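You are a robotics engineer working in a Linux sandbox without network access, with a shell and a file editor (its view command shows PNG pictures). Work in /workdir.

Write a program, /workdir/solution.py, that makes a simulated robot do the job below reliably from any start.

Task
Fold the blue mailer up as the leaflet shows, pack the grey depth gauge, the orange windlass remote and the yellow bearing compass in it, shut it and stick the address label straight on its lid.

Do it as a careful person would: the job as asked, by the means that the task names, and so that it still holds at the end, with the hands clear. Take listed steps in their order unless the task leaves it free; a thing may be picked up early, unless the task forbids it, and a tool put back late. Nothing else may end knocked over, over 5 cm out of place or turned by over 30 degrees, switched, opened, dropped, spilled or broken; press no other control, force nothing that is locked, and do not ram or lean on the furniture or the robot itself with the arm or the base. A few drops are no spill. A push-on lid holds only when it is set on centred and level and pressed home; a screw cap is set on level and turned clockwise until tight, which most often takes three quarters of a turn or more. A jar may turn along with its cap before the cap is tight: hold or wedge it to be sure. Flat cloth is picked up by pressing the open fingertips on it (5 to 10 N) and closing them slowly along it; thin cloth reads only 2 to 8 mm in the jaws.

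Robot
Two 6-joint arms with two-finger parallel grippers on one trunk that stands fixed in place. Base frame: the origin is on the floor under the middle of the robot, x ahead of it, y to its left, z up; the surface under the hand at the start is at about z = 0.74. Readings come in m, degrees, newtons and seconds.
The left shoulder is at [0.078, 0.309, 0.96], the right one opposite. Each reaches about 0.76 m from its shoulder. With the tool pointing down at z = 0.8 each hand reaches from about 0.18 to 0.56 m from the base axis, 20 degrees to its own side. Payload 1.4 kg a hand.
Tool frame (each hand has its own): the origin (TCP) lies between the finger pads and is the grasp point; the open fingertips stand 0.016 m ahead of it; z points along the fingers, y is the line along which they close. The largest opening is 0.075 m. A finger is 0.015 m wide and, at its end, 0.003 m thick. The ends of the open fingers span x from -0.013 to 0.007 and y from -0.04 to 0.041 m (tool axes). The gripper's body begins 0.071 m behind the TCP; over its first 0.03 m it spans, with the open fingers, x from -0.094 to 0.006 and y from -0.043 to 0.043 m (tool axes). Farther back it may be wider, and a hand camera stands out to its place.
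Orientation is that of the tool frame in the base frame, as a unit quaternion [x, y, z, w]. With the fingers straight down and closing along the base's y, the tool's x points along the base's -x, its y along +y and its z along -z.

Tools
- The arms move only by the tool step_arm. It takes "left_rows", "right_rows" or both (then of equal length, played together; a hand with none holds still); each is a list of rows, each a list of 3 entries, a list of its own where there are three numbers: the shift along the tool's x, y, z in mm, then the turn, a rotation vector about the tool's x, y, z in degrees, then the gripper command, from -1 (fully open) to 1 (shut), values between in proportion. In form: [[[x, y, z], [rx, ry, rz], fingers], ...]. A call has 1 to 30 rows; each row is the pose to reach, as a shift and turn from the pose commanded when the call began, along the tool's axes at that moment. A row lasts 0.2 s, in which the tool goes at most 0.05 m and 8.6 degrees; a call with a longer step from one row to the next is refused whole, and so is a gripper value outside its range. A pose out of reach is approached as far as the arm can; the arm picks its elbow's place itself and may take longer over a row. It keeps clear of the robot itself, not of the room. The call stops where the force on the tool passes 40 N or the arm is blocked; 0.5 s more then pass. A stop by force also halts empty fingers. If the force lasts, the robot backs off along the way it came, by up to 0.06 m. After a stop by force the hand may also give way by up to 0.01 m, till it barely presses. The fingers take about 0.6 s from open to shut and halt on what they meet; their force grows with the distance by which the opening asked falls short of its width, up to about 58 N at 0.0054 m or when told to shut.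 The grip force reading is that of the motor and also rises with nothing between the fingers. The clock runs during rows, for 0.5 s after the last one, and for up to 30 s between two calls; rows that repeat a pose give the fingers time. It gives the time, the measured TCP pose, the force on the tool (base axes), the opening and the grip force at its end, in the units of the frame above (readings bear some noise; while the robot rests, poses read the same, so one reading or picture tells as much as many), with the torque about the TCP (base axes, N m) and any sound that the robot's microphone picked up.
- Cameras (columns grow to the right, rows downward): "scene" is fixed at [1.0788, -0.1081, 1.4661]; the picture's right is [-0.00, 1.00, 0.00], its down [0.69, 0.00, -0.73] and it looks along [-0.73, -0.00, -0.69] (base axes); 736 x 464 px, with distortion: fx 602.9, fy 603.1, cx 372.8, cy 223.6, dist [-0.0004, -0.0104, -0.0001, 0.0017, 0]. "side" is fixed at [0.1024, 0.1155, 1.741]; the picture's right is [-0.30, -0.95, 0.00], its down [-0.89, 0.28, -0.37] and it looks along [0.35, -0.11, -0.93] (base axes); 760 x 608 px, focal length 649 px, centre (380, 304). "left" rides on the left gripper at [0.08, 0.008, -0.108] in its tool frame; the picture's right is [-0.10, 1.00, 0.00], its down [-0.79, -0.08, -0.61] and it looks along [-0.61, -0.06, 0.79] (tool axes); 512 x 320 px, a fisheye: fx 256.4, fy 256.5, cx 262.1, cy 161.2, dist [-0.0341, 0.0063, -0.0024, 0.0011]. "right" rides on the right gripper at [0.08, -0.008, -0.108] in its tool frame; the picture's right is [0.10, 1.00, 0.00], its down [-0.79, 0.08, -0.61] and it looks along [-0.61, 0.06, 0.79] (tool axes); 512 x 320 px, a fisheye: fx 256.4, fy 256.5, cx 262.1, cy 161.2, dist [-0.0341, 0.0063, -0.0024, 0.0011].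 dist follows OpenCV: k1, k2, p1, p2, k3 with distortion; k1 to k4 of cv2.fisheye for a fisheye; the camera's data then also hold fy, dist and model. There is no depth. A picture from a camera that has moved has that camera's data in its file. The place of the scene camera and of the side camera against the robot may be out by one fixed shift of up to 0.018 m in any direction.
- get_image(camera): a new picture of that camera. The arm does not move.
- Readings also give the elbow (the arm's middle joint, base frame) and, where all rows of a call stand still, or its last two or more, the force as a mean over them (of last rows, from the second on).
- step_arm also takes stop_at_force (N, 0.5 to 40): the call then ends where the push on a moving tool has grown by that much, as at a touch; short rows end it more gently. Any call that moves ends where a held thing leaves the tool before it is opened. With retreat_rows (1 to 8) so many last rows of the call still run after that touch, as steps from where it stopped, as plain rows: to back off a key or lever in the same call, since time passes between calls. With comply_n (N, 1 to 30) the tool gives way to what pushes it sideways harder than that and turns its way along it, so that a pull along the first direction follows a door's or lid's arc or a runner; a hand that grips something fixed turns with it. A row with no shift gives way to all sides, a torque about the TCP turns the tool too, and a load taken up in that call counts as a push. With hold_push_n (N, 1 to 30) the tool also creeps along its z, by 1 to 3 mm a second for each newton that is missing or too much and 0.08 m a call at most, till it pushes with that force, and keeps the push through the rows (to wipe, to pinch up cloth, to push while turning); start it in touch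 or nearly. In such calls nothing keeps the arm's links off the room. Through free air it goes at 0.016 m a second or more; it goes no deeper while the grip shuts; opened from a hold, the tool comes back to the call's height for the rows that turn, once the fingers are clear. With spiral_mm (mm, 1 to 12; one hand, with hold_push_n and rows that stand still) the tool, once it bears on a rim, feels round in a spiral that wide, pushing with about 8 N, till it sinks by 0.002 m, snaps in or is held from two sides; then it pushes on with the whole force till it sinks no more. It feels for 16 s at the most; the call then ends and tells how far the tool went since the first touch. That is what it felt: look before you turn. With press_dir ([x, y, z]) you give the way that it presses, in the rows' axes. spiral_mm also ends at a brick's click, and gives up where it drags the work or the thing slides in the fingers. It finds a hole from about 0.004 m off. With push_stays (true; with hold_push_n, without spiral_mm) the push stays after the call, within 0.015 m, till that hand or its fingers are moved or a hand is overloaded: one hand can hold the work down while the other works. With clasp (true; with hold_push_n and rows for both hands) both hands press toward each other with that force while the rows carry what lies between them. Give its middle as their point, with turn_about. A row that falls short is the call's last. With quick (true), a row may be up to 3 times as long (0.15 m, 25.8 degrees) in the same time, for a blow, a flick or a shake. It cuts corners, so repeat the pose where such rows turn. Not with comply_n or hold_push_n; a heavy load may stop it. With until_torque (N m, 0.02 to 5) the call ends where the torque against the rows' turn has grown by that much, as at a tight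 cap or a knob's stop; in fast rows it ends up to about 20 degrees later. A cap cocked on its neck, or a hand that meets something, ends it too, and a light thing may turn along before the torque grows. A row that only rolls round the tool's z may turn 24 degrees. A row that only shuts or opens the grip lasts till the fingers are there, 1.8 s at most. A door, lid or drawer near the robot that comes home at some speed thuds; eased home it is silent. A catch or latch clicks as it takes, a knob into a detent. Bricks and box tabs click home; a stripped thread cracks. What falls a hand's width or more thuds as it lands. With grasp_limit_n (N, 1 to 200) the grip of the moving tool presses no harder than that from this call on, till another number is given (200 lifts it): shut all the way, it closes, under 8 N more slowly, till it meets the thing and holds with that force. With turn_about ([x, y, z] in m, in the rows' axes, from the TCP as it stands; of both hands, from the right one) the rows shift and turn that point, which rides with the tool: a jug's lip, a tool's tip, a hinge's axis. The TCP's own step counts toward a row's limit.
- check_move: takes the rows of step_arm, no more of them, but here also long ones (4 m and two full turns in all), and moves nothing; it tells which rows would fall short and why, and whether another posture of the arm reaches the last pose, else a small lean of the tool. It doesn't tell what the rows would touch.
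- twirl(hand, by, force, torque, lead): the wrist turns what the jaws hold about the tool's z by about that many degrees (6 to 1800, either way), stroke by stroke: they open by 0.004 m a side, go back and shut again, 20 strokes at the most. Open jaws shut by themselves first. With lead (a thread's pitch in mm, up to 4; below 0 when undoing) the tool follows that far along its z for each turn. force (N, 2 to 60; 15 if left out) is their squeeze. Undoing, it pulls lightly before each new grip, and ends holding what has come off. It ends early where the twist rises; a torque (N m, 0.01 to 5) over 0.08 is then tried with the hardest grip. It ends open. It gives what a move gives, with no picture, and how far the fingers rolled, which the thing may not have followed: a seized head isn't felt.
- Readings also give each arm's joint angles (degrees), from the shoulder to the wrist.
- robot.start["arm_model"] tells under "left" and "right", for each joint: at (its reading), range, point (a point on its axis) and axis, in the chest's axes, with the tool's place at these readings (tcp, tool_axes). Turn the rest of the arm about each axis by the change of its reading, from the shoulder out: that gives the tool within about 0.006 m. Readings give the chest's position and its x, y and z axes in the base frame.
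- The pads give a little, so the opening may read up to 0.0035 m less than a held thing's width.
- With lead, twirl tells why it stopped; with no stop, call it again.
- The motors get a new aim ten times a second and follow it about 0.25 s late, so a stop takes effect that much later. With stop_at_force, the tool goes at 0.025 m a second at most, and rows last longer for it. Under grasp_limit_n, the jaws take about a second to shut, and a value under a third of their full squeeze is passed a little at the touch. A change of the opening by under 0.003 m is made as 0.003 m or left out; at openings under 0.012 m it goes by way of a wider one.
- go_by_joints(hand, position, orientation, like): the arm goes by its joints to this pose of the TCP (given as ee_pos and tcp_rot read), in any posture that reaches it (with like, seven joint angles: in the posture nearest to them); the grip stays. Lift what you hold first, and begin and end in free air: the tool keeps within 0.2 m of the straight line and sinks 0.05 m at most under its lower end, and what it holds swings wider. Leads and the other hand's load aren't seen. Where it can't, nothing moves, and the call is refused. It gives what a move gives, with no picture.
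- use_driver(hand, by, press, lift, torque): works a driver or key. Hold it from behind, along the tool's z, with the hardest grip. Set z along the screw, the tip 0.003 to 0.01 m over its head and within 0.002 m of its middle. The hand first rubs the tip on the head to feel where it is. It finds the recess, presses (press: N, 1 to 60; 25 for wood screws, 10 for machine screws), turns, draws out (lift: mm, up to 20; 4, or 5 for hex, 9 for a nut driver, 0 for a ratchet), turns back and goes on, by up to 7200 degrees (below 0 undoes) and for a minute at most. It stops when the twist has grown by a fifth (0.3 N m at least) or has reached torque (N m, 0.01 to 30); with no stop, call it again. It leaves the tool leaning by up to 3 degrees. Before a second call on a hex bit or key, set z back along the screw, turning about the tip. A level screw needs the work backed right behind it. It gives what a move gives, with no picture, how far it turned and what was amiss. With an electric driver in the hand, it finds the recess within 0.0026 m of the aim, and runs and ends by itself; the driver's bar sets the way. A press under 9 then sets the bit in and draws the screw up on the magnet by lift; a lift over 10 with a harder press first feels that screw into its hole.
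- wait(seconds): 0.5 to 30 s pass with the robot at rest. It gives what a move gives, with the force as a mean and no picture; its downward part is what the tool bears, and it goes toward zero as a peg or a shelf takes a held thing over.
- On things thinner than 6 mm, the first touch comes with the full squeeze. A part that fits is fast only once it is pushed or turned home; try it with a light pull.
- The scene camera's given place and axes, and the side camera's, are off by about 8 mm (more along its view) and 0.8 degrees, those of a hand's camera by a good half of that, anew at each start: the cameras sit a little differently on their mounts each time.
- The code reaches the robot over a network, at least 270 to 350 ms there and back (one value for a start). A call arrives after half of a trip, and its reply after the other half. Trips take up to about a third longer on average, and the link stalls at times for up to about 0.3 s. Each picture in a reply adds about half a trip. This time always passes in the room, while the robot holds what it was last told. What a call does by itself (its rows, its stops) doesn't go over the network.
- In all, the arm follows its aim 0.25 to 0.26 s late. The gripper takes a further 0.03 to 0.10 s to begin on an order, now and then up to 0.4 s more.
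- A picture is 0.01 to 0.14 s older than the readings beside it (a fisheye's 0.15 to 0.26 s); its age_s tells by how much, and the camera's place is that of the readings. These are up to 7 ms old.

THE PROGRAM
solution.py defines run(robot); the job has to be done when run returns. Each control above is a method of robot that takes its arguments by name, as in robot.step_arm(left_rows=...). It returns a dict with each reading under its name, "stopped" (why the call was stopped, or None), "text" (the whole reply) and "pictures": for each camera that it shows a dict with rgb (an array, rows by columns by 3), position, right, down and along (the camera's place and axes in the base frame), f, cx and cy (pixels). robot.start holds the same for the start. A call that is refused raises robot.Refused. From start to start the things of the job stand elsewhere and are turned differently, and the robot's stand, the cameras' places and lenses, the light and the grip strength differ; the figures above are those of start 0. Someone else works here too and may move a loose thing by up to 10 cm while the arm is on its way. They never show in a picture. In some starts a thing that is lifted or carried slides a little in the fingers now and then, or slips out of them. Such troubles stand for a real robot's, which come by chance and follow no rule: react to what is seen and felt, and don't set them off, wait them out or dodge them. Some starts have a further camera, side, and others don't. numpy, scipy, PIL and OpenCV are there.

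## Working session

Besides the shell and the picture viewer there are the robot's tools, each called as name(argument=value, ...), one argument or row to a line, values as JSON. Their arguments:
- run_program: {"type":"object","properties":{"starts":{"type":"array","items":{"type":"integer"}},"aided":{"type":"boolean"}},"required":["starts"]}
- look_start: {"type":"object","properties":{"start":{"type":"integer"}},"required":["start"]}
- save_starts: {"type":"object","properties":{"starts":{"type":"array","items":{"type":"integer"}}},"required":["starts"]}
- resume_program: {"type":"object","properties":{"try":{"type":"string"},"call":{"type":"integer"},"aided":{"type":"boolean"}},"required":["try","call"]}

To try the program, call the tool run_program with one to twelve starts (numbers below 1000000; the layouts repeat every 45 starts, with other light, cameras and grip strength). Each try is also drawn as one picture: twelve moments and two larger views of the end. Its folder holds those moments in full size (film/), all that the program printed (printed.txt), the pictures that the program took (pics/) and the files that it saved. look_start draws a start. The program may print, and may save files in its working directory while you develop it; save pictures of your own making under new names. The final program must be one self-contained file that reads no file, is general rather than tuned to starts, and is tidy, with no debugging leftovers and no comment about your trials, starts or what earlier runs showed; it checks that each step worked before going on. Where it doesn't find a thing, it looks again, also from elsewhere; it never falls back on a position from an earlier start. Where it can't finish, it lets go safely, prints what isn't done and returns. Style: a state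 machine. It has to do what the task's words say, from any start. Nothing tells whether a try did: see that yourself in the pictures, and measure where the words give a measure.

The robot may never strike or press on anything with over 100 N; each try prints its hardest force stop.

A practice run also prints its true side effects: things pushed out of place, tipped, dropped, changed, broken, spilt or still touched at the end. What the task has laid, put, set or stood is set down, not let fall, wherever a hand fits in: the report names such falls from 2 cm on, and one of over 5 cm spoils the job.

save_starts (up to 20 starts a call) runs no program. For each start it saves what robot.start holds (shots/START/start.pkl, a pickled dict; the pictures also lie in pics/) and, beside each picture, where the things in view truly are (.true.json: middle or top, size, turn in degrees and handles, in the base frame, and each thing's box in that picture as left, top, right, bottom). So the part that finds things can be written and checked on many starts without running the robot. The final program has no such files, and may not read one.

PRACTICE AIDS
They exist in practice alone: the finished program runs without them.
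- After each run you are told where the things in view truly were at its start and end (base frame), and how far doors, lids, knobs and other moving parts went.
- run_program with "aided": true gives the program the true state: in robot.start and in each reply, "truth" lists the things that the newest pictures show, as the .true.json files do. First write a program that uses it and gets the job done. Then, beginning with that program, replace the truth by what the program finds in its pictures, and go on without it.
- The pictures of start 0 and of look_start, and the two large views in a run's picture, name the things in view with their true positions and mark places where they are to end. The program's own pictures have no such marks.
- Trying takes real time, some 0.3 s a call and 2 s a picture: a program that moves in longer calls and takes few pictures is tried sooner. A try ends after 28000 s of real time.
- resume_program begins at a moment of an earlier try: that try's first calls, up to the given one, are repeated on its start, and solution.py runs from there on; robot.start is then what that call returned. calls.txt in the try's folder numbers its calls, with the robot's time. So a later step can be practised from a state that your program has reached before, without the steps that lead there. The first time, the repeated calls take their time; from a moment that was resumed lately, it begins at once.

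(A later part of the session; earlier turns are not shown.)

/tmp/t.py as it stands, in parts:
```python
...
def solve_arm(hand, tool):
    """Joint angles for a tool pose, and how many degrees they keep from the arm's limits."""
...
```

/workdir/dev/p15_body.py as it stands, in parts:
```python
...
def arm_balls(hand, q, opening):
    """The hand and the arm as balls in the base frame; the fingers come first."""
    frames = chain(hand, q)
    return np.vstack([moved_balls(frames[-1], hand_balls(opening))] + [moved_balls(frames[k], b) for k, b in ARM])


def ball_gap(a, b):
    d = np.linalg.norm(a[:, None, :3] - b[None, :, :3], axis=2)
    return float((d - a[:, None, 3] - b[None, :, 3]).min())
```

View /workdir/v/a.png

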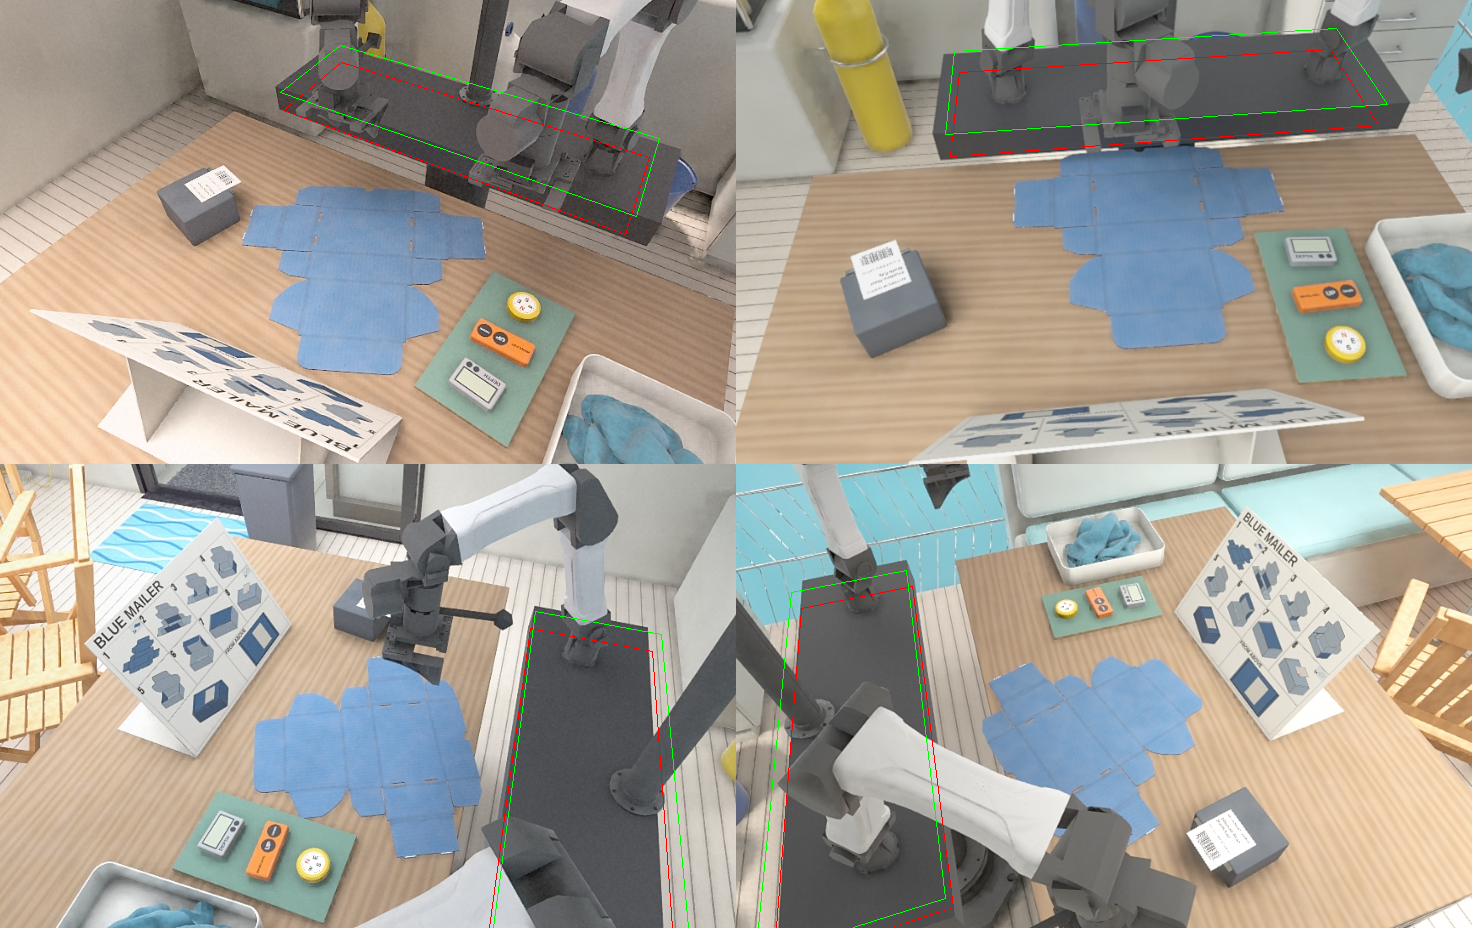

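```bash
cd /workdir/dev; cat > kb.py <<'E'
from flatfit import *
exec(open('p15_body.py').read())
D=[d for d in pickle.load(open('../runs/010_start14/keep.pkl','rb')) if d[0]=='body']
def boxgap(b,lo,hi):
    d=np.linalg.norm(np.maximum(0,np.maximum(lo-b[:,:3],b[:,:3]-hi)),axis=1)-b[:,3]; return d.min(),d.argmin()
o=[]
for _,T,why,k in D:
    q=solve_arm('right',T)[0]; b=arm_balls('right',q,0)
    g,i=boxgap(b[:80],np.array([-.1,-.43,.815]),np.array([.165,.43,.865]))
    o.append((why[-12:],round(g*1000),int(i),k,round(ball_gap(b[:80],b[80:86])*1000)))
print(sorted(o))
E
python3 kb.py
```

```text
[('free', 3, 7, 29, 67), ('free', 13, 11, 29, 137), ("robot's body", -21, 75, 20, 141), ("robot's body", -19, 75, 10, 138), ("robot's body", -18, 75, 18, 84), ("robot's body", -17, 75, 11, 151), ("robot's body", -16, 75, 9, 196), ("robot's body", -15, 75, 15, 101), ("robot's body", -15, 75, 20, 51), ("robot's body", -15, 75, 24, 33), ("robot's body", -14, 75, 28, 66), ("robot's body", -13, 67, 27, 76), ("robot's body", -13, 75, 12, 81), ("robot's body", -13, 75, 27, 186), ("robot's body", -12, 69, 20, 12), ("robot's body", -12, 75, 6, 147), ("robot's body", -12, 75, 7, 81), ("robot's body", -11, 69, 23, 114), ("robot's body", -11, 75, 12, 205), ("robot's body", -11, 75, 20, 44), ("robot's body", -11, 75, 20, 162), ("robot's body", -11, 75, 23, 67), ("robot's body", -10, 60, 28, 210), ("robot's body", -10, 67, 21, 8), ("robot's body", -10, 67, 24, 103), ("robot's body", -10, 71, 12, 132), ("robot's body", -10, 75, 16, 25), ("robot's body", -10, 75, 20, 22), ("robot's body", -10, 75, 22, 25), ("robot's body", -10, 75, 28, 61), ("robot's body", -9, 67, 23, 196), ("robot's body", -8, 69, 27, 102), ("robot's body", -8, 69, 28, 77), ("robot's body", -7, 14, 26, 138), ("robot's body",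 -7, 14, 28, 97), ("robot's body", -7, 22, 23, 141), ("robot's body", -7, 43, 27, 40), ("robot's body", -7, 47, 26, 85), ("robot's body", -7, 60, 27, 100), ("robot's body", -6, 17, 26, 17), ("robot's body", -6, 52, 24, 10), ("robot's body", -6, 69, 27, 114), ("robot's body", -5, 14, 26, 23), ("robot's body", -5, 14, 28, 146), ("robot's body", -5, 66, 27, 110), ("robot's body", -5, 67, 28, 197), ("robot's body", -5, 71, 19, 126), ("robot's body", -5, 75, 15, 181), ("robot's body", -5, 75, 19, 32), ("robot's body", -4, 10, 27, 5), ("robot's body", -4, 10, 27, 42), ("robot's body", -4, 10, 28, -4), ("robot's body", -4, 13, 26, 140), ("robot's body", -4, 17, 27, 129), ("robot's body", -4, 23, 25, -1), ("robot's body", -4, 39, 28, 14), ("robot's body", -4, 67, 25, 157), ("robot's body", -4, 75, 8, 202), ("robot's body", -3, 7, 28, 5), ("robot's body", -3, 7, 28, 15), ("robot's body", -2, 2, 27, -8), ("robot's body", -2, 2, 27, 57), ("robot's body", -2, 2, 27, 65), ("robot's body", -2, 2, 27, 145), ("robot's body", -2, 4, 27, -10), ("robot's body", -2, 6, 27, 45), ("robot's body", -2, 10, 28, 155), ("robot's body", -2, 31, 27, 73), ("robot's body", -2, 60, 21, 111), ("robot's body", -1, 60, 21, 167), ("robot's body", -1, 75, 25, 18), ("robot's body", -1, 75, 28, 55), ("robot's body", 0, 69, 28, 117), ("robot's body", 0, 75, 29, 38), ("robot's body", 1, 47, 29, 72), ("robot's body", 4, 67, 22, 9), ("robot's body", 5, 18, 26, -6), ("robot's body", 7, 75, 21, 7), ("robot's body", 14, 47, 24, 5), ("robot's body", 20, 69, 22, -5)]
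```

```bash
cd /workdir; ls; ls dev runs; cat dev/p10_base.py
```

```text
__pycache__
dev
pics
runs
shots
solution.py
start0
v
dev:
avg.py
e1.py
e2.py
e3.py
e4.py
e5.py
e6.py
errfit.py
flatfit.py
gm.py
k0.py
kb.py
last.py
mk.sh
ov.py
p10_base.py
p15_body.py
p20_model.py
pr.sh
util.py
x_cal14.py
x_rig.py

runs:
004_start0
005_start14
006_start14
007_start14
008_start14
009_start14
010_start14
import math

import cv2
import numpy as np
from scipy.spatial.transform import Rotation


# ---------------------------------------------------------------- rigid motions

def unit(v):
    v = np.asarray(v, float)
    return v / np.linalg.norm(v)


def turn(axis, degrees):
    """Rotation matrix about an axis."""
    return cv2.Rodrigues(unit(axis) * math.radians(degrees))[0]


def frame(rotation=np.eye(3), position=(0, 0, 0)):
    m = np.eye(4)
    m[:3, :3] = rotation
    m[:3, 3] = position
    return m


def shift(x, y, z):
    return frame(position=(x, y, z))


def inverse(m):
    return frame(m[:3, :3].T, -m[:3, :3].T @ m[:3, 3])


def carry(m, points):
    """The points, moved by the frame m."""
    return np.asarray(points, float) @ m[:3, :3].T + m[:3, 3]


def hinge(point, axis, degrees):
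    """A turn about the line through a point."""
    r = turn(axis, degrees)
    return frame(r, np.asarray(point, float) - r @ np.asarray(point, float))


def rotvec(rotation):
    return Rotation.from_matrix(rotation).as_rotvec()


def small_motion(six):
    """Frame from a shift and a rotation vector."""
    return frame(cv2.Rodrigues(np.asarray(six[3:6], float))[0], six[:3])


def blend(a, b, t):
    r = a[:3, :3] @ cv2.Rodrigues(rotvec(a[:3, :3].T @ b[:3, :3]) * t)[0]
    return frame(r, a[:3, 3] + t * (b[:3, 3] - a[:3, 3]))


def apart(a, b):
    """Distance (m) and angle (degrees) between two frames."""
    return (float(np.linalg.norm(a[:3, 3] - b[:3, 3])),
            math.degrees(np.linalg.norm(rotvec(a[:3, :3].T @ b[:3, :3]))))


X, Y, Z = np.eye(3)

# ---------------------------------------------------------------- the arms

SIDE = {'left': 1, 'right': -1}
UPPER_ARM, FOREARM, WRIST = 0.264, (0.245, 0.06), 0.074
TOOL = frame([[0, 0, 1], [0, 1, 0], [-1, 0, 0]], (0.1663, 0, -0.044))
JOINT_AXES = (Z, Y, Y, Y, Z, X)
JOINT_LOW = np.array([-148, -88, -88, -88, -88, -118.0])
JOINT_HIGH = np.array([148, 118, 85, 88, 88, 118.0])
OPEN = 0.075


def joints_of(hand, reading):
    """The six angles about JOINT_AXES, from the seven that the robot reads."""
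    q, s = reading[hand + '_joint angles'], SIDE[hand]
    return np.array([-s * q[0], q[1], q[3] - 90, q[4], s * (q[5] - 90), -s * q[6]])


def joint_reading(hand, q):
    s = SIDE[hand]
    return [float(v) for v in (-s * q[0], q[1], 0, q[2] + 90, q[3], s * q[4] + 90, -s * q[5])]


def chain(hand, q):
    """Frames after each joint, and last that of the tool."""
    links = ((0.06, 0.3 * SIDE[hand], 0.96), (0.02, 0, 0), (0, 0, UPPER_ARM),
             (FOREARM[0], 0, FOREARM[1]), (WRIST, 0, 0), (0, 0, 0))
    m, frames = np.eye(4), []
    for link, axis, angle in zip(links, JOINT_AXES, q):
        m = m @ frame(turn(axis, angle), link)
        frames.append(m)
    return frames + [m @ TOOL]


def solve_arm(hand, tool):
    """Joint angles for a tool pose, and how many degrees they keep from the arm's limits."""
    wrist = tool @ inverse(TOOL)
    dx, dy, dz = wrist[:3, 3] - (0.06, 0.3 * SIDE[hand], 0.96)
    yaw = math.atan2(dy, dx)
    r = turn(Z, -math.degrees(yaw)) @ wrist[:3, :3]
    sway = math.asin(max(-1.0, min(1.0, r[1, 0])))
    pitch = math.atan2(-r[2, 0], r[0, 0])
    if pitch < -math.pi / 2:
        pitch += 2 * math.pi
    roll = math.atan2(-r[1, 2], r[1, 1])
    out, up = math.hypot(dx, dy) - 0.02 - WRIST * math.cos(pitch), dz + WRIST * math.sin(pitch)
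    forearm, span = math.hypot(*FOREARM), math.hypot(out, up)
    reach = UPPER_ARM + forearm
    d = max(0.05, min(span, reach - 1e-6))
    lift = math.acos((UPPER_ARM ** 2 + d * d - forearm ** 2) / (2 * UPPER_ARM * d))
    bend = math.acos((UPPER_ARM ** 2 + forearm ** 2 - d * d) / (2 * UPPER_ARM * forearm))
    shoulder = math.atan2(out, up) - lift
    elbow = math.pi / 2 - bend + math.atan2(FOREARM[1], FOREARM[0])
    q = np.degrees([yaw, shoulder, elbow, pitch - shoulder - elbow, sway, roll])
    stretch = (reach - 0.006 - span) * 500
    return q, float(min((q - JOINT_LOW).min(), (JOINT_HIGH - q).min(), stretch))


def pose_of(hand, reading):
    return frame(Rotation.from_quat(reading[hand + '_tcp_rot']).as_matrix(), reading[hand + '_ee_pos'])
```

```bash
cd /workdir/dev; cat p15_body.py p20_model.py x_rig.py x_cal14.py util.py mk.sh pr.sh last.py
```

```text
def row_of_balls(a, b, radius, count):
    return [(*p, radius) for p in np.linspace(a, b, count)]


def finger_balls():
    """One finger as balls (x, y, z, radius) in the tool frame, its inner face at y = 0."""
    balls = []
    for z, half in ((0.014, 0.002), (0.009, 0.0022), (0.002, 0.0026), (-0.007, 0.0032), (-0.018, 0.0045),
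                    (-0.03, 0.007), (-0.044, 0.01), (-0.058, 0.012)):
        heel = -0.006 - (0.016 - z) if z > -0.04 else -0.075 if z > -0.05 else -0.094
        balls += row_of_balls((0.007 - half, half, z), (heel + 1.4 * half, half, z), half,
                              2 + int((0.007 - heel) / 0.022))
    return np.array(balls)


FINGER = finger_balls()
PALM = np.array(
    [(x, y, -0.078, 0.014) for x in (-0.082, -0.056, -0.032, -0.006) for y in (-0.031, 0, 0.031)]
    + row_of_balls((-0.044, 0, -0.105), (-0.044, 0, -0.175), 0.032, 4)
    + [(-0.083, 0, -0.102, 0.018), (0.088, 0, -0.117, 0.022)]
    + row_of_balls((0, 0, -0.125), (0.06, 0, -0.118), 0.01, 4))
ARM = ((1, np.array(row_of_balls((0, 0, 0), (0, 0, UPPER_ARM), 0.045, 6))),
       (2, np.array(row_of_balls((0.04, 0, 0.055), (0.21, 0, 0.06), 0.042, 5) + [(0.245, 0, 0.06, 0.048)])),
       (3, np.array([(0.074, 0, 0.06, 0.04), (0.035, 0, 0.05, 0.036)])))


def moved_balls(m, balls):
    return np.c_[carry(m, balls[:, :3]), balls[:, 3]]


def hand_balls(opening):
    finger = FINGER + (0, opening / 2, 0, 0)
    return np.vstack([finger, finger * (1, -1, 1, 1), PALM])


def arm_balls(hand, q, opening):
    """The hand and the arm as balls in the base frame; the fingers come first."""
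    frames = chain(hand, q)
    return np.vstack([moved_balls(frames[-1], hand_balls(opening))] + [moved_balls(frames[k], b) for k, b in ARM])


def ball_gap(a, b):
    d = np.linalg.norm(a[:, None, :3] - b[None, :, :3], axis=2)
    return float((d - a[:, None, 3] - b[None, :, 3]).min())


# ---------------------------------------------------------------- the mailer
# Its own frame lies on the table under the middle of the floor panel: u (x) points to the
# back wall, v (y) to the left. Outlines are in mm, for the flat blank.

TABLE = 0.74
CARD = 0.003


def mirrored(half):
    return list(half) + [(u, -v) for u, v in reversed(half)]


def mailer_panels():
    """name: (parent, point on the crease, crease axis, outline)"""
    tuck = [(248.4, 87.5), (286, 87.5), (294.4, 85.8), (301.6, 81), (306.3, 74), (308, 65.5)]
    panels = {
        'floor': (None, (0, 0), Z, mirrored([(-61.5, 103.3), (61.5, 103.3)])),
        'front': ('floor', (-61.5, 0), Y, mirrored([(-128.3, 100), (-61.5, 100)])),
        'back': ('floor', (61.5, 0), -Y, mirrored([(61.5, 100), (128.5, 100)])),
        'lid': ('back', (128.5, 0), -Y, mirrored([(128.5, 92), (248.4, 92)])),
        'tuck': ('lid', (248.4, 0), -Y, mirrored(tuck)),
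    }
    ear = [(65, 100), (65, 155), (67.5, 157.5), (111, 157.5), (124, 133), (126.3, 100)]
    wing = [(130, 92), (133.5, 105), (144, 121), (161, 136.5), (182, 150.5), (221, 150.5), (241, 92)]
    for name, s in SIDE.items():
        for part, parent, crease, outline in (
                ('front ear', 'front', 100, [(-u, v) for u, v in ear]),
                ('back ear', 'back', 100, ear),
                ('outer', 'floor', 103.3, [(-63, 103.3), (-63, 170.3), (63, 170.3), (63, 103.3)]),
                ('top', name + ' outer', 170.3, [(-59, 170.3), (-59, 177.1), (59, 177.1), (59, 170.3)]),
                ('inner', name + ' top', 177.1, [(-58.5, 177.1), (-56.5, 242.5), (56.5, 242.5), (58.5, 177.1)]),
                ('wing', 'lid', 92, wing)):
            panels[name + ' ' + part] = (parent, (0, s * crease), s * X, [(u, s * v) for u, v in outline])
    result = {}
    for name, (parent, point, axis, outline) in panels.items():
        outline = np.array(outline, float) / 1000
        if cv2.contourArea(outline.astype(np.float32), oriented=True) < 0:
            outline = outline[::-1]
        result[name] = (parent, np.array([point[0] / 1000, point[1] / 1000, CARD / 2]), axis, outline)
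    return result


PANELS = mailer_panels()
NAMES = list(PANELS)


def panel_frames(place, folds):
    """For each panel the frame that takes it from the flat blank to where it is."""
    frames = {}
    for name, (parent, point, axis, _) in PANELS.items():
        frames[name] = place if parent is None else frames[parent] @ hinge(point, axis, folds.get(name, 0))
    return frames
import pickle, time
np.set_printoptions(precision=4,suppress=True,linewidth=200)
def tool_pose(p, yaw=0, lean_x=0, lean_y=0):
    """fingers down; yaw about base z; then lean about the tool's own x / y"""
    R=turn(Z,yaw)@np.diag([-1.,1,-1])@turn(X,lean_x)@turn(Y,lean_y)
    return frame(R,p)
class Rig:
    def __init__(s,robot):
        s.robot=robot; s.r=robot.start; s.log=[]
        s.cmd={h:pose_of(h,s.r) for h in SIDE}; s.op={h:s.r[h+'_opening'] for h in SIDE}
    def pose(s,h): return pose_of(h,s.r)
    def play(s,paths,**kw):
        n=max(len(p) for p in paths.values())
        paths={h:p+[p[-1]]*(n-len(p)) for h,p in paths.items()}
        for k in range(0,n,30):
            a={}
            for h,p in paths.items():
                inv=inverse(s.cmd[h]); rows=[]
                for T,o in p[k:k+30]:
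                    D=inv@T; rows.append([(D[:3,3]*1000).tolist(),np.degrees(rotvec(D[:3,:3])).tolist(),float(np.clip(1-2*o/OPEN,-1,1))])
                a[h+'_rows']=rows
            s.r=s.robot.step_arm(**a,**kw)
            for h,p in paths.items(): s.cmd[h],s.op[h]=p[k:k+30][-1]
            if s.r['stopped'] or 'short' in s.r['text']:
                print('STOP',s.r['stopped'],[l for l in s.r['text'].split('\n') if not l.startswith(('left_','right_','chest','time'))])
            if s.r['stopped']:
                for h in paths: s.cmd[h]=s.pose(h)
                return False
        return True
    def path(s,h,targets,v=0.03,w=7,op=None):
        out=[];A=s.cmd[h];o=s.op[h] if op is None else op
        for B in targets if isinstance(targets,list) else [targets]:
            d,a=apart(A,B); n=max(1,int(math.ceil(max(d/v,a/w))))
            out+=[(blend(A,B,(i+1)/n),o) for i in range(n)]; A=B
        return out
    def go(s,h,targets,v=0.03,w=7,op=None,**kw): return s.play({h:s.path(h,targets,v,w,op)},**kw)
    def pic(s,cam,tag=''):
        r=s.robot.get_image(camera=cam); p=r['pictures'][cam]
        s.log.append(dict(tag=tag,cam=cam,pic=p,r={k:v for k,v in s.r.items() if k!='pictures'},truth=r.get('truth'),cmd=dict(s.cmd)))
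        return p
    def dump(s): pickle.dump(s.log,open('log.pkl','wb'))
    def show(s,h,tag=''):
        P=s.pose(h); e=(P[:3,3]-s.cmd[h][:3,3])*1000
        print(tag,h,'t',s.r['time'],'pos',P[:3,3],'err mm',e.round(1),'deg',np.degrees(rotvec(P[:3,:3]@s.cmd[h][:3,:3].T)).round(1),'F',s.r[h+'_ft_force'],'op',s.r[h+'_opening'],s.r[h+'_grasp_force'])
    def angles(s,tag=''):
        T=s.r.get('truth') or []
        print(tag,'  '.join((t['name'].replace('blue mailer ','')+' %.0f'%t['now']) if 'now' in t else '%s %s %s'%(t['centre'],t['yaw'],t['tilt']) for t in T if 'now' in t or t['name']=='blue mailer'))
def mailer_frame(truth):
    m=[t for t in truth if t['name']=='blue mailer'][0]
    return frame(turn(Z,m['yaw']+90),(m['centre'][0],m['centre'][1],0.74))
OFF={'left':np.array([1.47,0.87,-0.29,3.44,-1.59,-2.35]),'right':np.array([-0.74,1.1,-0.52,2.5,0.88,-1.58])}
def aim(h,T): return chain(h,solve_arm(h,T)[0]-OFF[h])[-1]
def real(h,T): return chain(h,solve_arm(h,T)[0]+OFF[h])[-1]
TIP=np.array([0.001,0,0.015])
def tip_pose(M,p,yaw,lx=0,ly=0):
    R=M[:3,:3]@tool_pose((0,0,0),yaw,lx,ly)[:3,:3]
    return frame(R,carry(M,p)-R@TIP)
def tip_now(g,M,h): return carry(inverse(M),carry(real(h,g.pose(h)),TIP))
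def at(h,M,p,yaw,lx=0,ly=0):
    T=tip_pose(M,np.array(p)/1000.,yaw,lx,ly)
    if solve_arm(h,T)[1]<0: print('UNREACH',h,p,solve_arm(h,T))
    return aim(h,T)
def rep(g,M,h,tag=''):
    T=g.r.get('truth') or []
    a='  '.join((t['name'].replace('blue mailer ','').replace('right','R').replace('left','L')+' %.0f'%t['now']) for t in T if 'now' in t and abs(t['now'])>=0.5)
    m=[t for t in T if t['name']=='blue mailer']
    m=' box %s %s %s'%(m[0]['centre'],m[0]['yaw'],m[0]['tilt']) if m else ''
    print(tag,h[0],'tip',(tip_now(g,M,h)*1000).round(1),'F',(M[:3,:3].T@g.r[h+'_ft_force']).round(1),a,m)
def touch(g,M,h,p,ori,z0=12,z1=-8,step=1.5):
    """go down until the measured height stops following; returns the commanded z at touch and the measured z"""
    g.go(h,at(h,M,(p[0],p[1],z0),*ori),v=0.02); last=None
    z=z0
    while z>z1:
        z-=step
        g.go(h,at(h,M,(p[0],p[1],z),*ori)); now=tip_now(g,M,h)[2]*1000
        if last is not None and len(last)>=2 and last[-2]-now<0.5*step and now-z>2: break
        last=(last or [])+[now]
    return z,now
def cur(g):
    return mailer_frame(g.r['truth'])
import json,glob,pickle,os
import numpy as np, cv2
from scipy.spatial.transform import Rotation as Rot
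np.set_printoptions(precision=4,suppress=True,linewidth=200)
def truth(i):
    T={}
    for f in glob.glob(f'/workdir/shots/{i}/pics/*.true.json'):
        for t in json.load(open(f))['things']: T[t['name']]=t
    return T
def start(i): return pickle.load(open(f'/workdir/shots/{i}/start.pkl','rb'))
def loadpic(path):
    d=json.load(open(path[:-4]+'.json'))
    d={k:(np.array(v) if isinstance(v,list) else v) for k,v in d.items()}
    d['rgb']=cv2.imread(path)[:,:,::-1].copy()
    return d
def save(name,rgb): cv2.imwrite('/workdir/v/'+name+'.png',np.ascontiguousarray(rgb[:,:,::-1]) if rgb.ndim==3 else rgb)
def gam(im,g=0.6): return (255*(im/255.)**g).astype(np.uint8)
def proj(c,P):
    R=np.array([c['right'],c['down'],c['along']]); X=(np.asarray(P)-c['position'])@R.T
    fx=c['f']; fy=c.get('fy',fx); d=c.get('dist')
    if c.get('model')=='fisheye':
        r=np.hypot(X[...,0],X[...,1])+1e-12; t=np.arctan2(r,X[...,2]); t2=t*t
        s=t*(1+t2*(d[0]+t2*(d[1]+t2*(d[2]+t2*d[3]))))/r
        x,y=X[...,0]*s,X[...,1]*s
    else:
        x,y=X[...,0]/X[...,2],X[...,1]/X[...,2]
        if d is not None:
            r2=x*x+y*y; k=1+r2*(d[0]+r2*(d[1]+r2*d[4]))
            x,y=x*k+2*d[2]*x*y+d[3]*(r2+2*x*x), y*k+d[2]*(r2+2*y*y)+2*d[3]*x*y
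    return np.stack([fx*x+c['cx'],fy*y+c['cy']],-1)
#!/bin/bash
cd /workdir/dev; cat "$@" > ../solution.py; python3 -m py_compile ../solution.py; date
#!/bin/bash
cat $(ls -d /workdir/runs/* | tail -1)/printed.txt
from util import *
import sys
d=sorted(glob.glob('../runs/*'))[-1]
L=pickle.load(open(d+'/log.pkl','rb'))
sel=eval('L['+sys.argv[1]+']') if len(sys.argv)>1 else L
ims=[]
for l in sel:
    im=l['pic']['rgb']
    if l['cam'] in('scene','side'):
        p=proj(l['pic'],np.array([0.39,-0.04,0.8])); x=int(np.clip(p[0]-200,0,im.shape[1]-400)); y=int(np.clip(p[1]-125,0,im.shape[0]-250)); im=im[y:y+250,x:x+400]
    im=cv2.resize(im,(640,400),interpolation=cv2.INTER_CUBIC); cv2.putText(im,str(l['tag']),(5,20),0,0.6,(0,255,0),2); ims.append(im)
n=3 if len(ims)>4 else 2
while len(ims)%n: ims.append(0*ims[0])
save('a',gam(np.vstack([np.hstack(ims[j:j+n]) for j in range(0,len(ims),n)]),0.8))
```

```bash
cd /workdir/dev; cat flatfit.py errfit.py e6.py; cat ../runs/010_start14/printed.txt | head -80
```

```text
from util import *
exec(open('p10_base.py').read()+open('p20_model.py').read())
from scipy.optimize import least_squares
def outline_samples(step=0.004):
    P=[];N=[]
    polys=[p[3].astype(np.float32) for p in PANELS.values()]
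    for pl in polys:
        for a,b in zip(pl,np.roll(pl,-1,0)):
            L=np.linalg.norm(b-a); n=np.array([b[1]-a[1],a[0]-b[0]])/L
            k=max(1,int(L/step))
            for t in (np.arange(k)+.5)/k:
                p=a+t*(b-a); q=p+n*0.006
                if abs(p[1])<0.012 and p[0]<0: continue
                if abs(p[1])>0.24 and 0.02<abs(p[0])<0.045: continue
                if all(cv2.pointPolygonTest(o,(float(q[0]),float(q[1])),False)<0 for o in polys): P.append(p);N.append(n)
    return np.array(P),np.array(N)
SP,SN=outline_samples()
def camframe(c): 
    R=np.array([c['right'],c['down'],c['along']]).T; u,_,v=np.linalg.svd(R); return frame(u@v,c['position'])
def withcam(c,C): return dict(c,position=C[:3,3],right=C[:3,0],down=C[:3,1],along=C[:3,2])
def fit_flat(c,M,C=None,sched=(30,20,12,8,5,3,3,2,2)):
    C=camframe(c) if C is None else C
    f=cv2.GaussianBlur(c['rgb'].astype(np.float32),(0,0),0.7)
    b=(f[...,2]-f[...,0])/(f[...,2]+f[...,0]+20); H,W=b.shape
    C0=C.copy()
    for R in sched:
        cl=carry(inverse(M),C[:3,3])
        facing=((cl[:2]-SP)*SN).sum(1)>0
        P=carry(M,np.c_[SP,np.where(facing,0,CARD)]); N=np.c_[SN,0*SN[:,0]]@M[:3,:3].T; T=np.cross(Z,N)
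        cc=withcam(c,C); p=proj(cc,P); t=proj(cc,P+T*1e-3)-p; t/=np.linalg.norm(t,axis=1)[:,None]; n=np.c_[t[:,1],-t[:,0]]
        n*=np.sign(((proj(cc,P+N*1e-3)-p)*n).sum(1))[:,None]
        s=np.arange(-R-4,R+4.01,0.5); xy=(p[:,None]+s[None,:,None]*n[:,None]).astype(np.float32)
        v=cv2.remap(b,xy[...,0],xy[...,1],cv2.INTER_LINEAR,borderValue=np.nan)
        ins=v[:,:-12]; outs=v[:,12:]; mid=v[:,6:-6]
        g=np.nan_to_num(v[:,4:-8]-v[:,8:-4])*((ins>0.15)&(outs<-0.1))
        k=g.argmax(1); ok=(g.max(1)>0.08)&(k>0)&(k<g.shape[1]-1); i=np.arange(len(k)); k=np.clip(k,1,g.shape[1]-2)
        gg=np.nan_to_num(v[:,4:-8]-v[:,8:-4])
        d=s[6:-6][k]+0.5*np.clip(0.5*(gg[i,k-1]-gg[i,k+1])/(gg[i,k-1]-2*gg[i,k]+gg[i,k+1]-1e-9),-1,1)
        q=p+d[:,None]*n
        def res(x):
            Cn=C@small_motion(x); D=inverse(C0)@Cn
            return np.r_[((proj(withcam(c,Cn),P[ok])-q[ok])*n[ok]).sum(1),D[:3,3]/0.02,rotvec(D[:3,:3])/0.08]
        r=least_squares(res,np.zeros(6),loss='cauchy',f_scale=max(0.5,R/4),x_scale=0.01); C=C@small_motion(r.x)
    return C,ok,r.fun[:-6],p,q
def mframe(t):
    m=[a for a in t if a['name']=='blue mailer'][0]
    return frame(turn(Z,m['yaw']+90),(m['centre'][0],m['centre'][1],0.74))
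if __name__=='__main__':
    import sys
    L=pickle.load(open(sys.argv[1]+'/log.pkl','rb')); M=mframe(L[0]['truth']); ims=[]; out=[]
    for l in L:
        c=l['pic']; C,ok,r,p,q=fit_flat(c,M); C0=camframe(c)
        if l['cam'] in SIDE:
            T=pose_of(l['cam'],l['r']); Tt=C@inverse(C0)@T; D=inverse(T)@Tt
            print(l['cam'],ok.sum(),'rms %.2f'%np.median(abs(r)),'tcp err base',((Tt-T)[:3,3]*1000).round(1),'rot base',np.degrees(rotvec(Tt[:3,:3]@T[:3,:3].T)).round(1),'rot tool',np.degrees(rotvec(D[:3,:3])).round(1),joints_of(l['cam'],l['r']).round())
            im=c['rgb'].copy()
            for a in p: cv2.circle(im,tuple(int(v) for v in a.round()),0,(255,255,0))
            ims.append(im); out.append((l['cam'],joints_of(l['cam'],l['r']),T,C0,C,ok.sum(),np.median(abs(r))))
        else: print(l['cam'],ok.sum(),np.median(abs(r)),((C-C0)[:3,3]*1000).round(1))
    save('a',np.vstack([np.hstack(ims[j*3:j*3+3]) for j in range(3)])); pickle.dump(out,open(sys.argv[1]+'/fit.pkl','wb'))
from flatfit import *
import sys
F=pickle.load(open(sys.argv[1]+'/fit.pkl','rb'))
# rough masses at frames
def grav(h,q):
    fr=chain(h,q)
    ms=[(1,1.2,(0,0,0.13)),(2,0.98,(0.12,0,0.05)),(3,0.47,(0.06,0,0.05)),(4,0.36,(0.03,0,0)),(5,0.6,(0.08,0,0))]
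    t=np.zeros(6)
    for k,m,c in ms:
        p=carry(fr[k],c)
        for j in range(k+1): t[j]+=np.cross(p-fr[j][:3,3],[0,0,-9.81*m])@(fr[j][:3,:3]@JOINT_AXES[j])
    return t
for h in SIDE:
    D=[f for f in F if f[0]==h]
    Q=[solve_arm(h,f[2])[0] for f in D]; G=[grav(h,q) for q in Q]
    mount=np.mean([inverse(f[2])@f[3] for f in D],0); u,_,v=np.linalg.svd(mount[:3,:3]); mount[:3,:3]=u@v
    for mode in ('off','off+sag','off+sag+sign','off+scale'):
        def res(x,raw=False):
            r=[]
            for f,q,g in zip(D,Q,G):
                dq=x[:6].copy()
                if 'sag' in mode: dq=dq+x[12:18]*g
                if 'scale' in mode: dq=dq+x[12:18]*(q-np.mean(Q,0))/30
                if 'sign' in mode: dq=dq+x[18:24]*np.tanh(g/0.03)
                C=small_motion(np.r_[x[24:26]/1000,0,0,0,0])@chain(h,q+dq)[-1]@mount@small_motion(np.r_[x[6:9]/1000,np.radians(x[9:12])])
                E=inverse(C)@f[4]
                Et=mount@E@inverse(mount)
                r.append(np.r_[f[2][:3,:3]@Et[:3,3]*1000,f[2][:3,:3]@np.degrees(rotvec(Et[:3,:3]))*3])
            if raw: return np.array(r)/[1,1,1,3,3,3]
            return np.r_[np.ravel(r),x[:6]/3,x[6:9]/4,x[9:12]/0.6,x[12:24]/3,x[24:]/1]
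        r=least_squares(res,np.zeros(26)); e=res(r.x,True)
        print(h,mode,'rms',e.std(0).round(2),'\n   off',r.x[:6].round(2),'mount',r.x[6:12].round(2),r.x[12:18].round(2),r.x[18:24].round(2))
        if mode=='off+sag+sign': print(np.c_[e.round(1),np.round(G,2)])
def gap2(Tl,Tr,ol,orr):
    a=arm_balls('left',solve_arm('left',Tl)[0],ol); b=arm_balls('right',solve_arm('right',Tr)[0],orr)
    d=np.linalg.norm(a[:,None,:3]-b[None,:,:3],axis=2)-a[:,None,3]-b[None,:,3]
    i,j=np.unravel_index(d.argmin(),d.shape); return d.min(),i,j
def row(cmd,T,o):
    D=inverse(cmd)@T; return [(D[:3,3]*1000).tolist(),np.degrees(rotvec(D[:3,:3])).tolist(),1-2*o/OPEN]
def run(robot):
    import re
    g=Rig(robot); rng=np.random.default_rng(0)
    g.play({h:g.path(h,tool_pose((0.35,SIDE[h]*0.3,0.9)),op=0) for h in SIDE})
    out=[]; data=[]
    def ask(seq):
        r=robot.check_move(right_rows=[row(g.cmd['right'],P,0) for P in seq])
        m=re.search(r'row (\d+): ([^;]*)',r['text'])
        return (int(m.group(1))-1,m.group(2)) if m else (len(seq)-1,'free')
    for ori,op in (((-90,0,-25),0),((-90,0,-25),0.075),((-45,20,-35),0),((0,-35,0),0),((-130,0,0),0.03)):
        Tl=tool_pose((0.38,0.03,0.82),*ori); g.go('left',Tl,op=op); n=0
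        while n<20:
            T=tool_pose((rng.uniform(.28,.48),-0.28,rng.uniform(.78,.88)),rng.uniform(-30,130),rng.uniform(-40,40),rng.uniform(-40,10))
            seq=[]
            for d in np.arange(0,0.35,0.002):
                P=shift(0,d,0)@T
                if solve_arm('right',P)[1]<3: break
                gp=gap2(Tl,P,op,0)
                if not seq and gp[0]<0.08: break
                if not seq or gp[0]<min(0.06,seq[-1][1][0]-0.0015): seq.append((P,gp))
                if gp[0]<-0.01 or len(seq)==30: break
            if not seq or seq[-1][1][0]>0.005: continue
            n+=1; k,why=ask([s[0] for s in seq])
            out.append((round(seq[k][1][0]*1000),int(seq[k][1][1]),int(seq[k][1][2]),why[-5:])); data.append(('arm',Tl,op,seq[k][0],why,k))
    print(sorted(out,key=lambda a:a[0]))
    g.go('left',tool_pose((0.35,0.35,0.95)))
    n=0
    while n<80:
        T=tool_pose((0.36,rng.uniform(-.45,.05),rng.uniform(.755,.86)),rng.uniform(-60,150),rng.uniform(-45,45),rng.uniform(-45,20))
        seq=[shift(-d,0,0)@T for d in np.arange(0,0.21,0.007)]
        if min(solve_arm('right',P)[1] for P in seq)<2: continue
        n+=1; k,why=ask(seq); data.append(('body',seq[k],why,k))
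    pickle.dump(data,open('keep.pkl','wb'))
STOP None ['left hand out of reach, approached as far as the arm can: row 11 (row 11: joint 4 at its end (1 is at the shoulder); short by 0.001 m and 3.0 degrees)', "left joints allow a turn about the tool's z of: [0.0, -70.0]"]
[(-5, 92, 92, 'free'), (-4, 91, 92, 'free'), (-4, 92, 92, 'free'), (-4, 93, 92, 'free'), (-4, 92, 92, 'free'), (-4, 92, 71, 'free'), (-3, 92, 92, 'r arm'), (-3, 92, 92, 'free'), (-3, 67, 51, 'r arm'), (-3, 93, 92, 'free'), (-3, 92, 92, 'free'), (-2, 28, 66, 'free'), (-2, 93, 92, 'free'), (-2, 92, 92, 'free'), (-1, 74, 92, 'free'), (-1, 92, 92, 'free'), (-1, 60, 92, 'r arm'), (-1, 92, 92, 'r arm'), (-1, 92, 92, 'r arm'), (-1, 92, 92, 'free'), (-1, 92, 92, 'free'), (-1, 93, 89, 'free'), (0, 67, 74, 'free'), (0, 92, 92, 'free'), (0, 93, 92, 'free'), (1, 92, 92, 'free'), (1, 92, 92, 'free'), (1, 77, 28, 'free'), (1, 75, 92, 'free'), (1, 92, 92, 'free'), (1, 92, 92, 'free'), (1, 91, 89, 'free'), (2, 92, 92, 'r arm'), (2, 58, 92, 'free'), (2, 60, 92, 'free'), (2, 57, 58, 'free'), (2, 92, 92, 'r arm'), (2, 67, 17, 'free'), (2, 61, 50, 'free'), (2, 92, 92, 'free'), (2, 89, 92, 'free'), (2, 92, 93, 'free'), (3, 60, 60, 'free'), (3, 28, 28, 'free'), (3, 91, 92, 'r arm'), (3, 28, 74, 'free'), (3, 59, 60, 'free'), (3, 59, 57, 'free'), (3, 60, 63, 'free'), (3, 92, 92, 'free'), (3, 51, 69, 'free'), (3, 28, 18, 'free'), (3, 73, 92, 'free'), (3, 75, 59, 'free'), (3, 93, 60, 'free'), (3, 92, 92, 'free'), (4, 92, 92, 'free'), (4, 64, 64, 'free'), (4, 57, 75, 'free'), (4, 57, 60, 'free'), (4, 74, 92, 'free'), (4, 28, 57, 'free'), (4, 57, 59, 'free'), (4, 59, 92, 'r arm'), (4, 28, 63, 'r arm'), (4, 60, 69, 'free'), (4, 58, 69, 'free'), (4, 61, 60, 'free'), (4, 64, 60, 'free'), (4, 74, 92, 'free'), (4, 91, 92, 'free'), (4,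 58, 59, 'free'), (4, 92, 91, 'r arm'), (4, 90, 92, 'free'), (4, 91, 92, 'free'), (4, 93, 60, 'free'), (4, 92, 60, 'free'), (4, 91, 92, 'free'), (4, 92, 72, 'free'), (4, 92, 92, 'free'), (4, 92, 71, 'free'), (4, 74, 75, 'free'), (4, 92, 92, 'free'), (4, 60, 58, 'free'), (5, 28, 60, 'free'), (5, 57, 75, 'free'), (5, 58, 66, 'free'), (5, 59, 75, 'free'), (5, 57, 60, 'free'), (5, 28, 60, 'free'), (5, 57, 69, 'free'), (5, 58, 66, 'free'), (5, 57, 74, 'free'), (5, 58, 69, 'free'), (5, 58, 60, 'free'), (5, 92, 58, 'free'), (5, 92, 63, 'free'), (5, 88, 92, 'free'), (5, 92, 74, 'free'), (5, 92, 72, 'free')]
```

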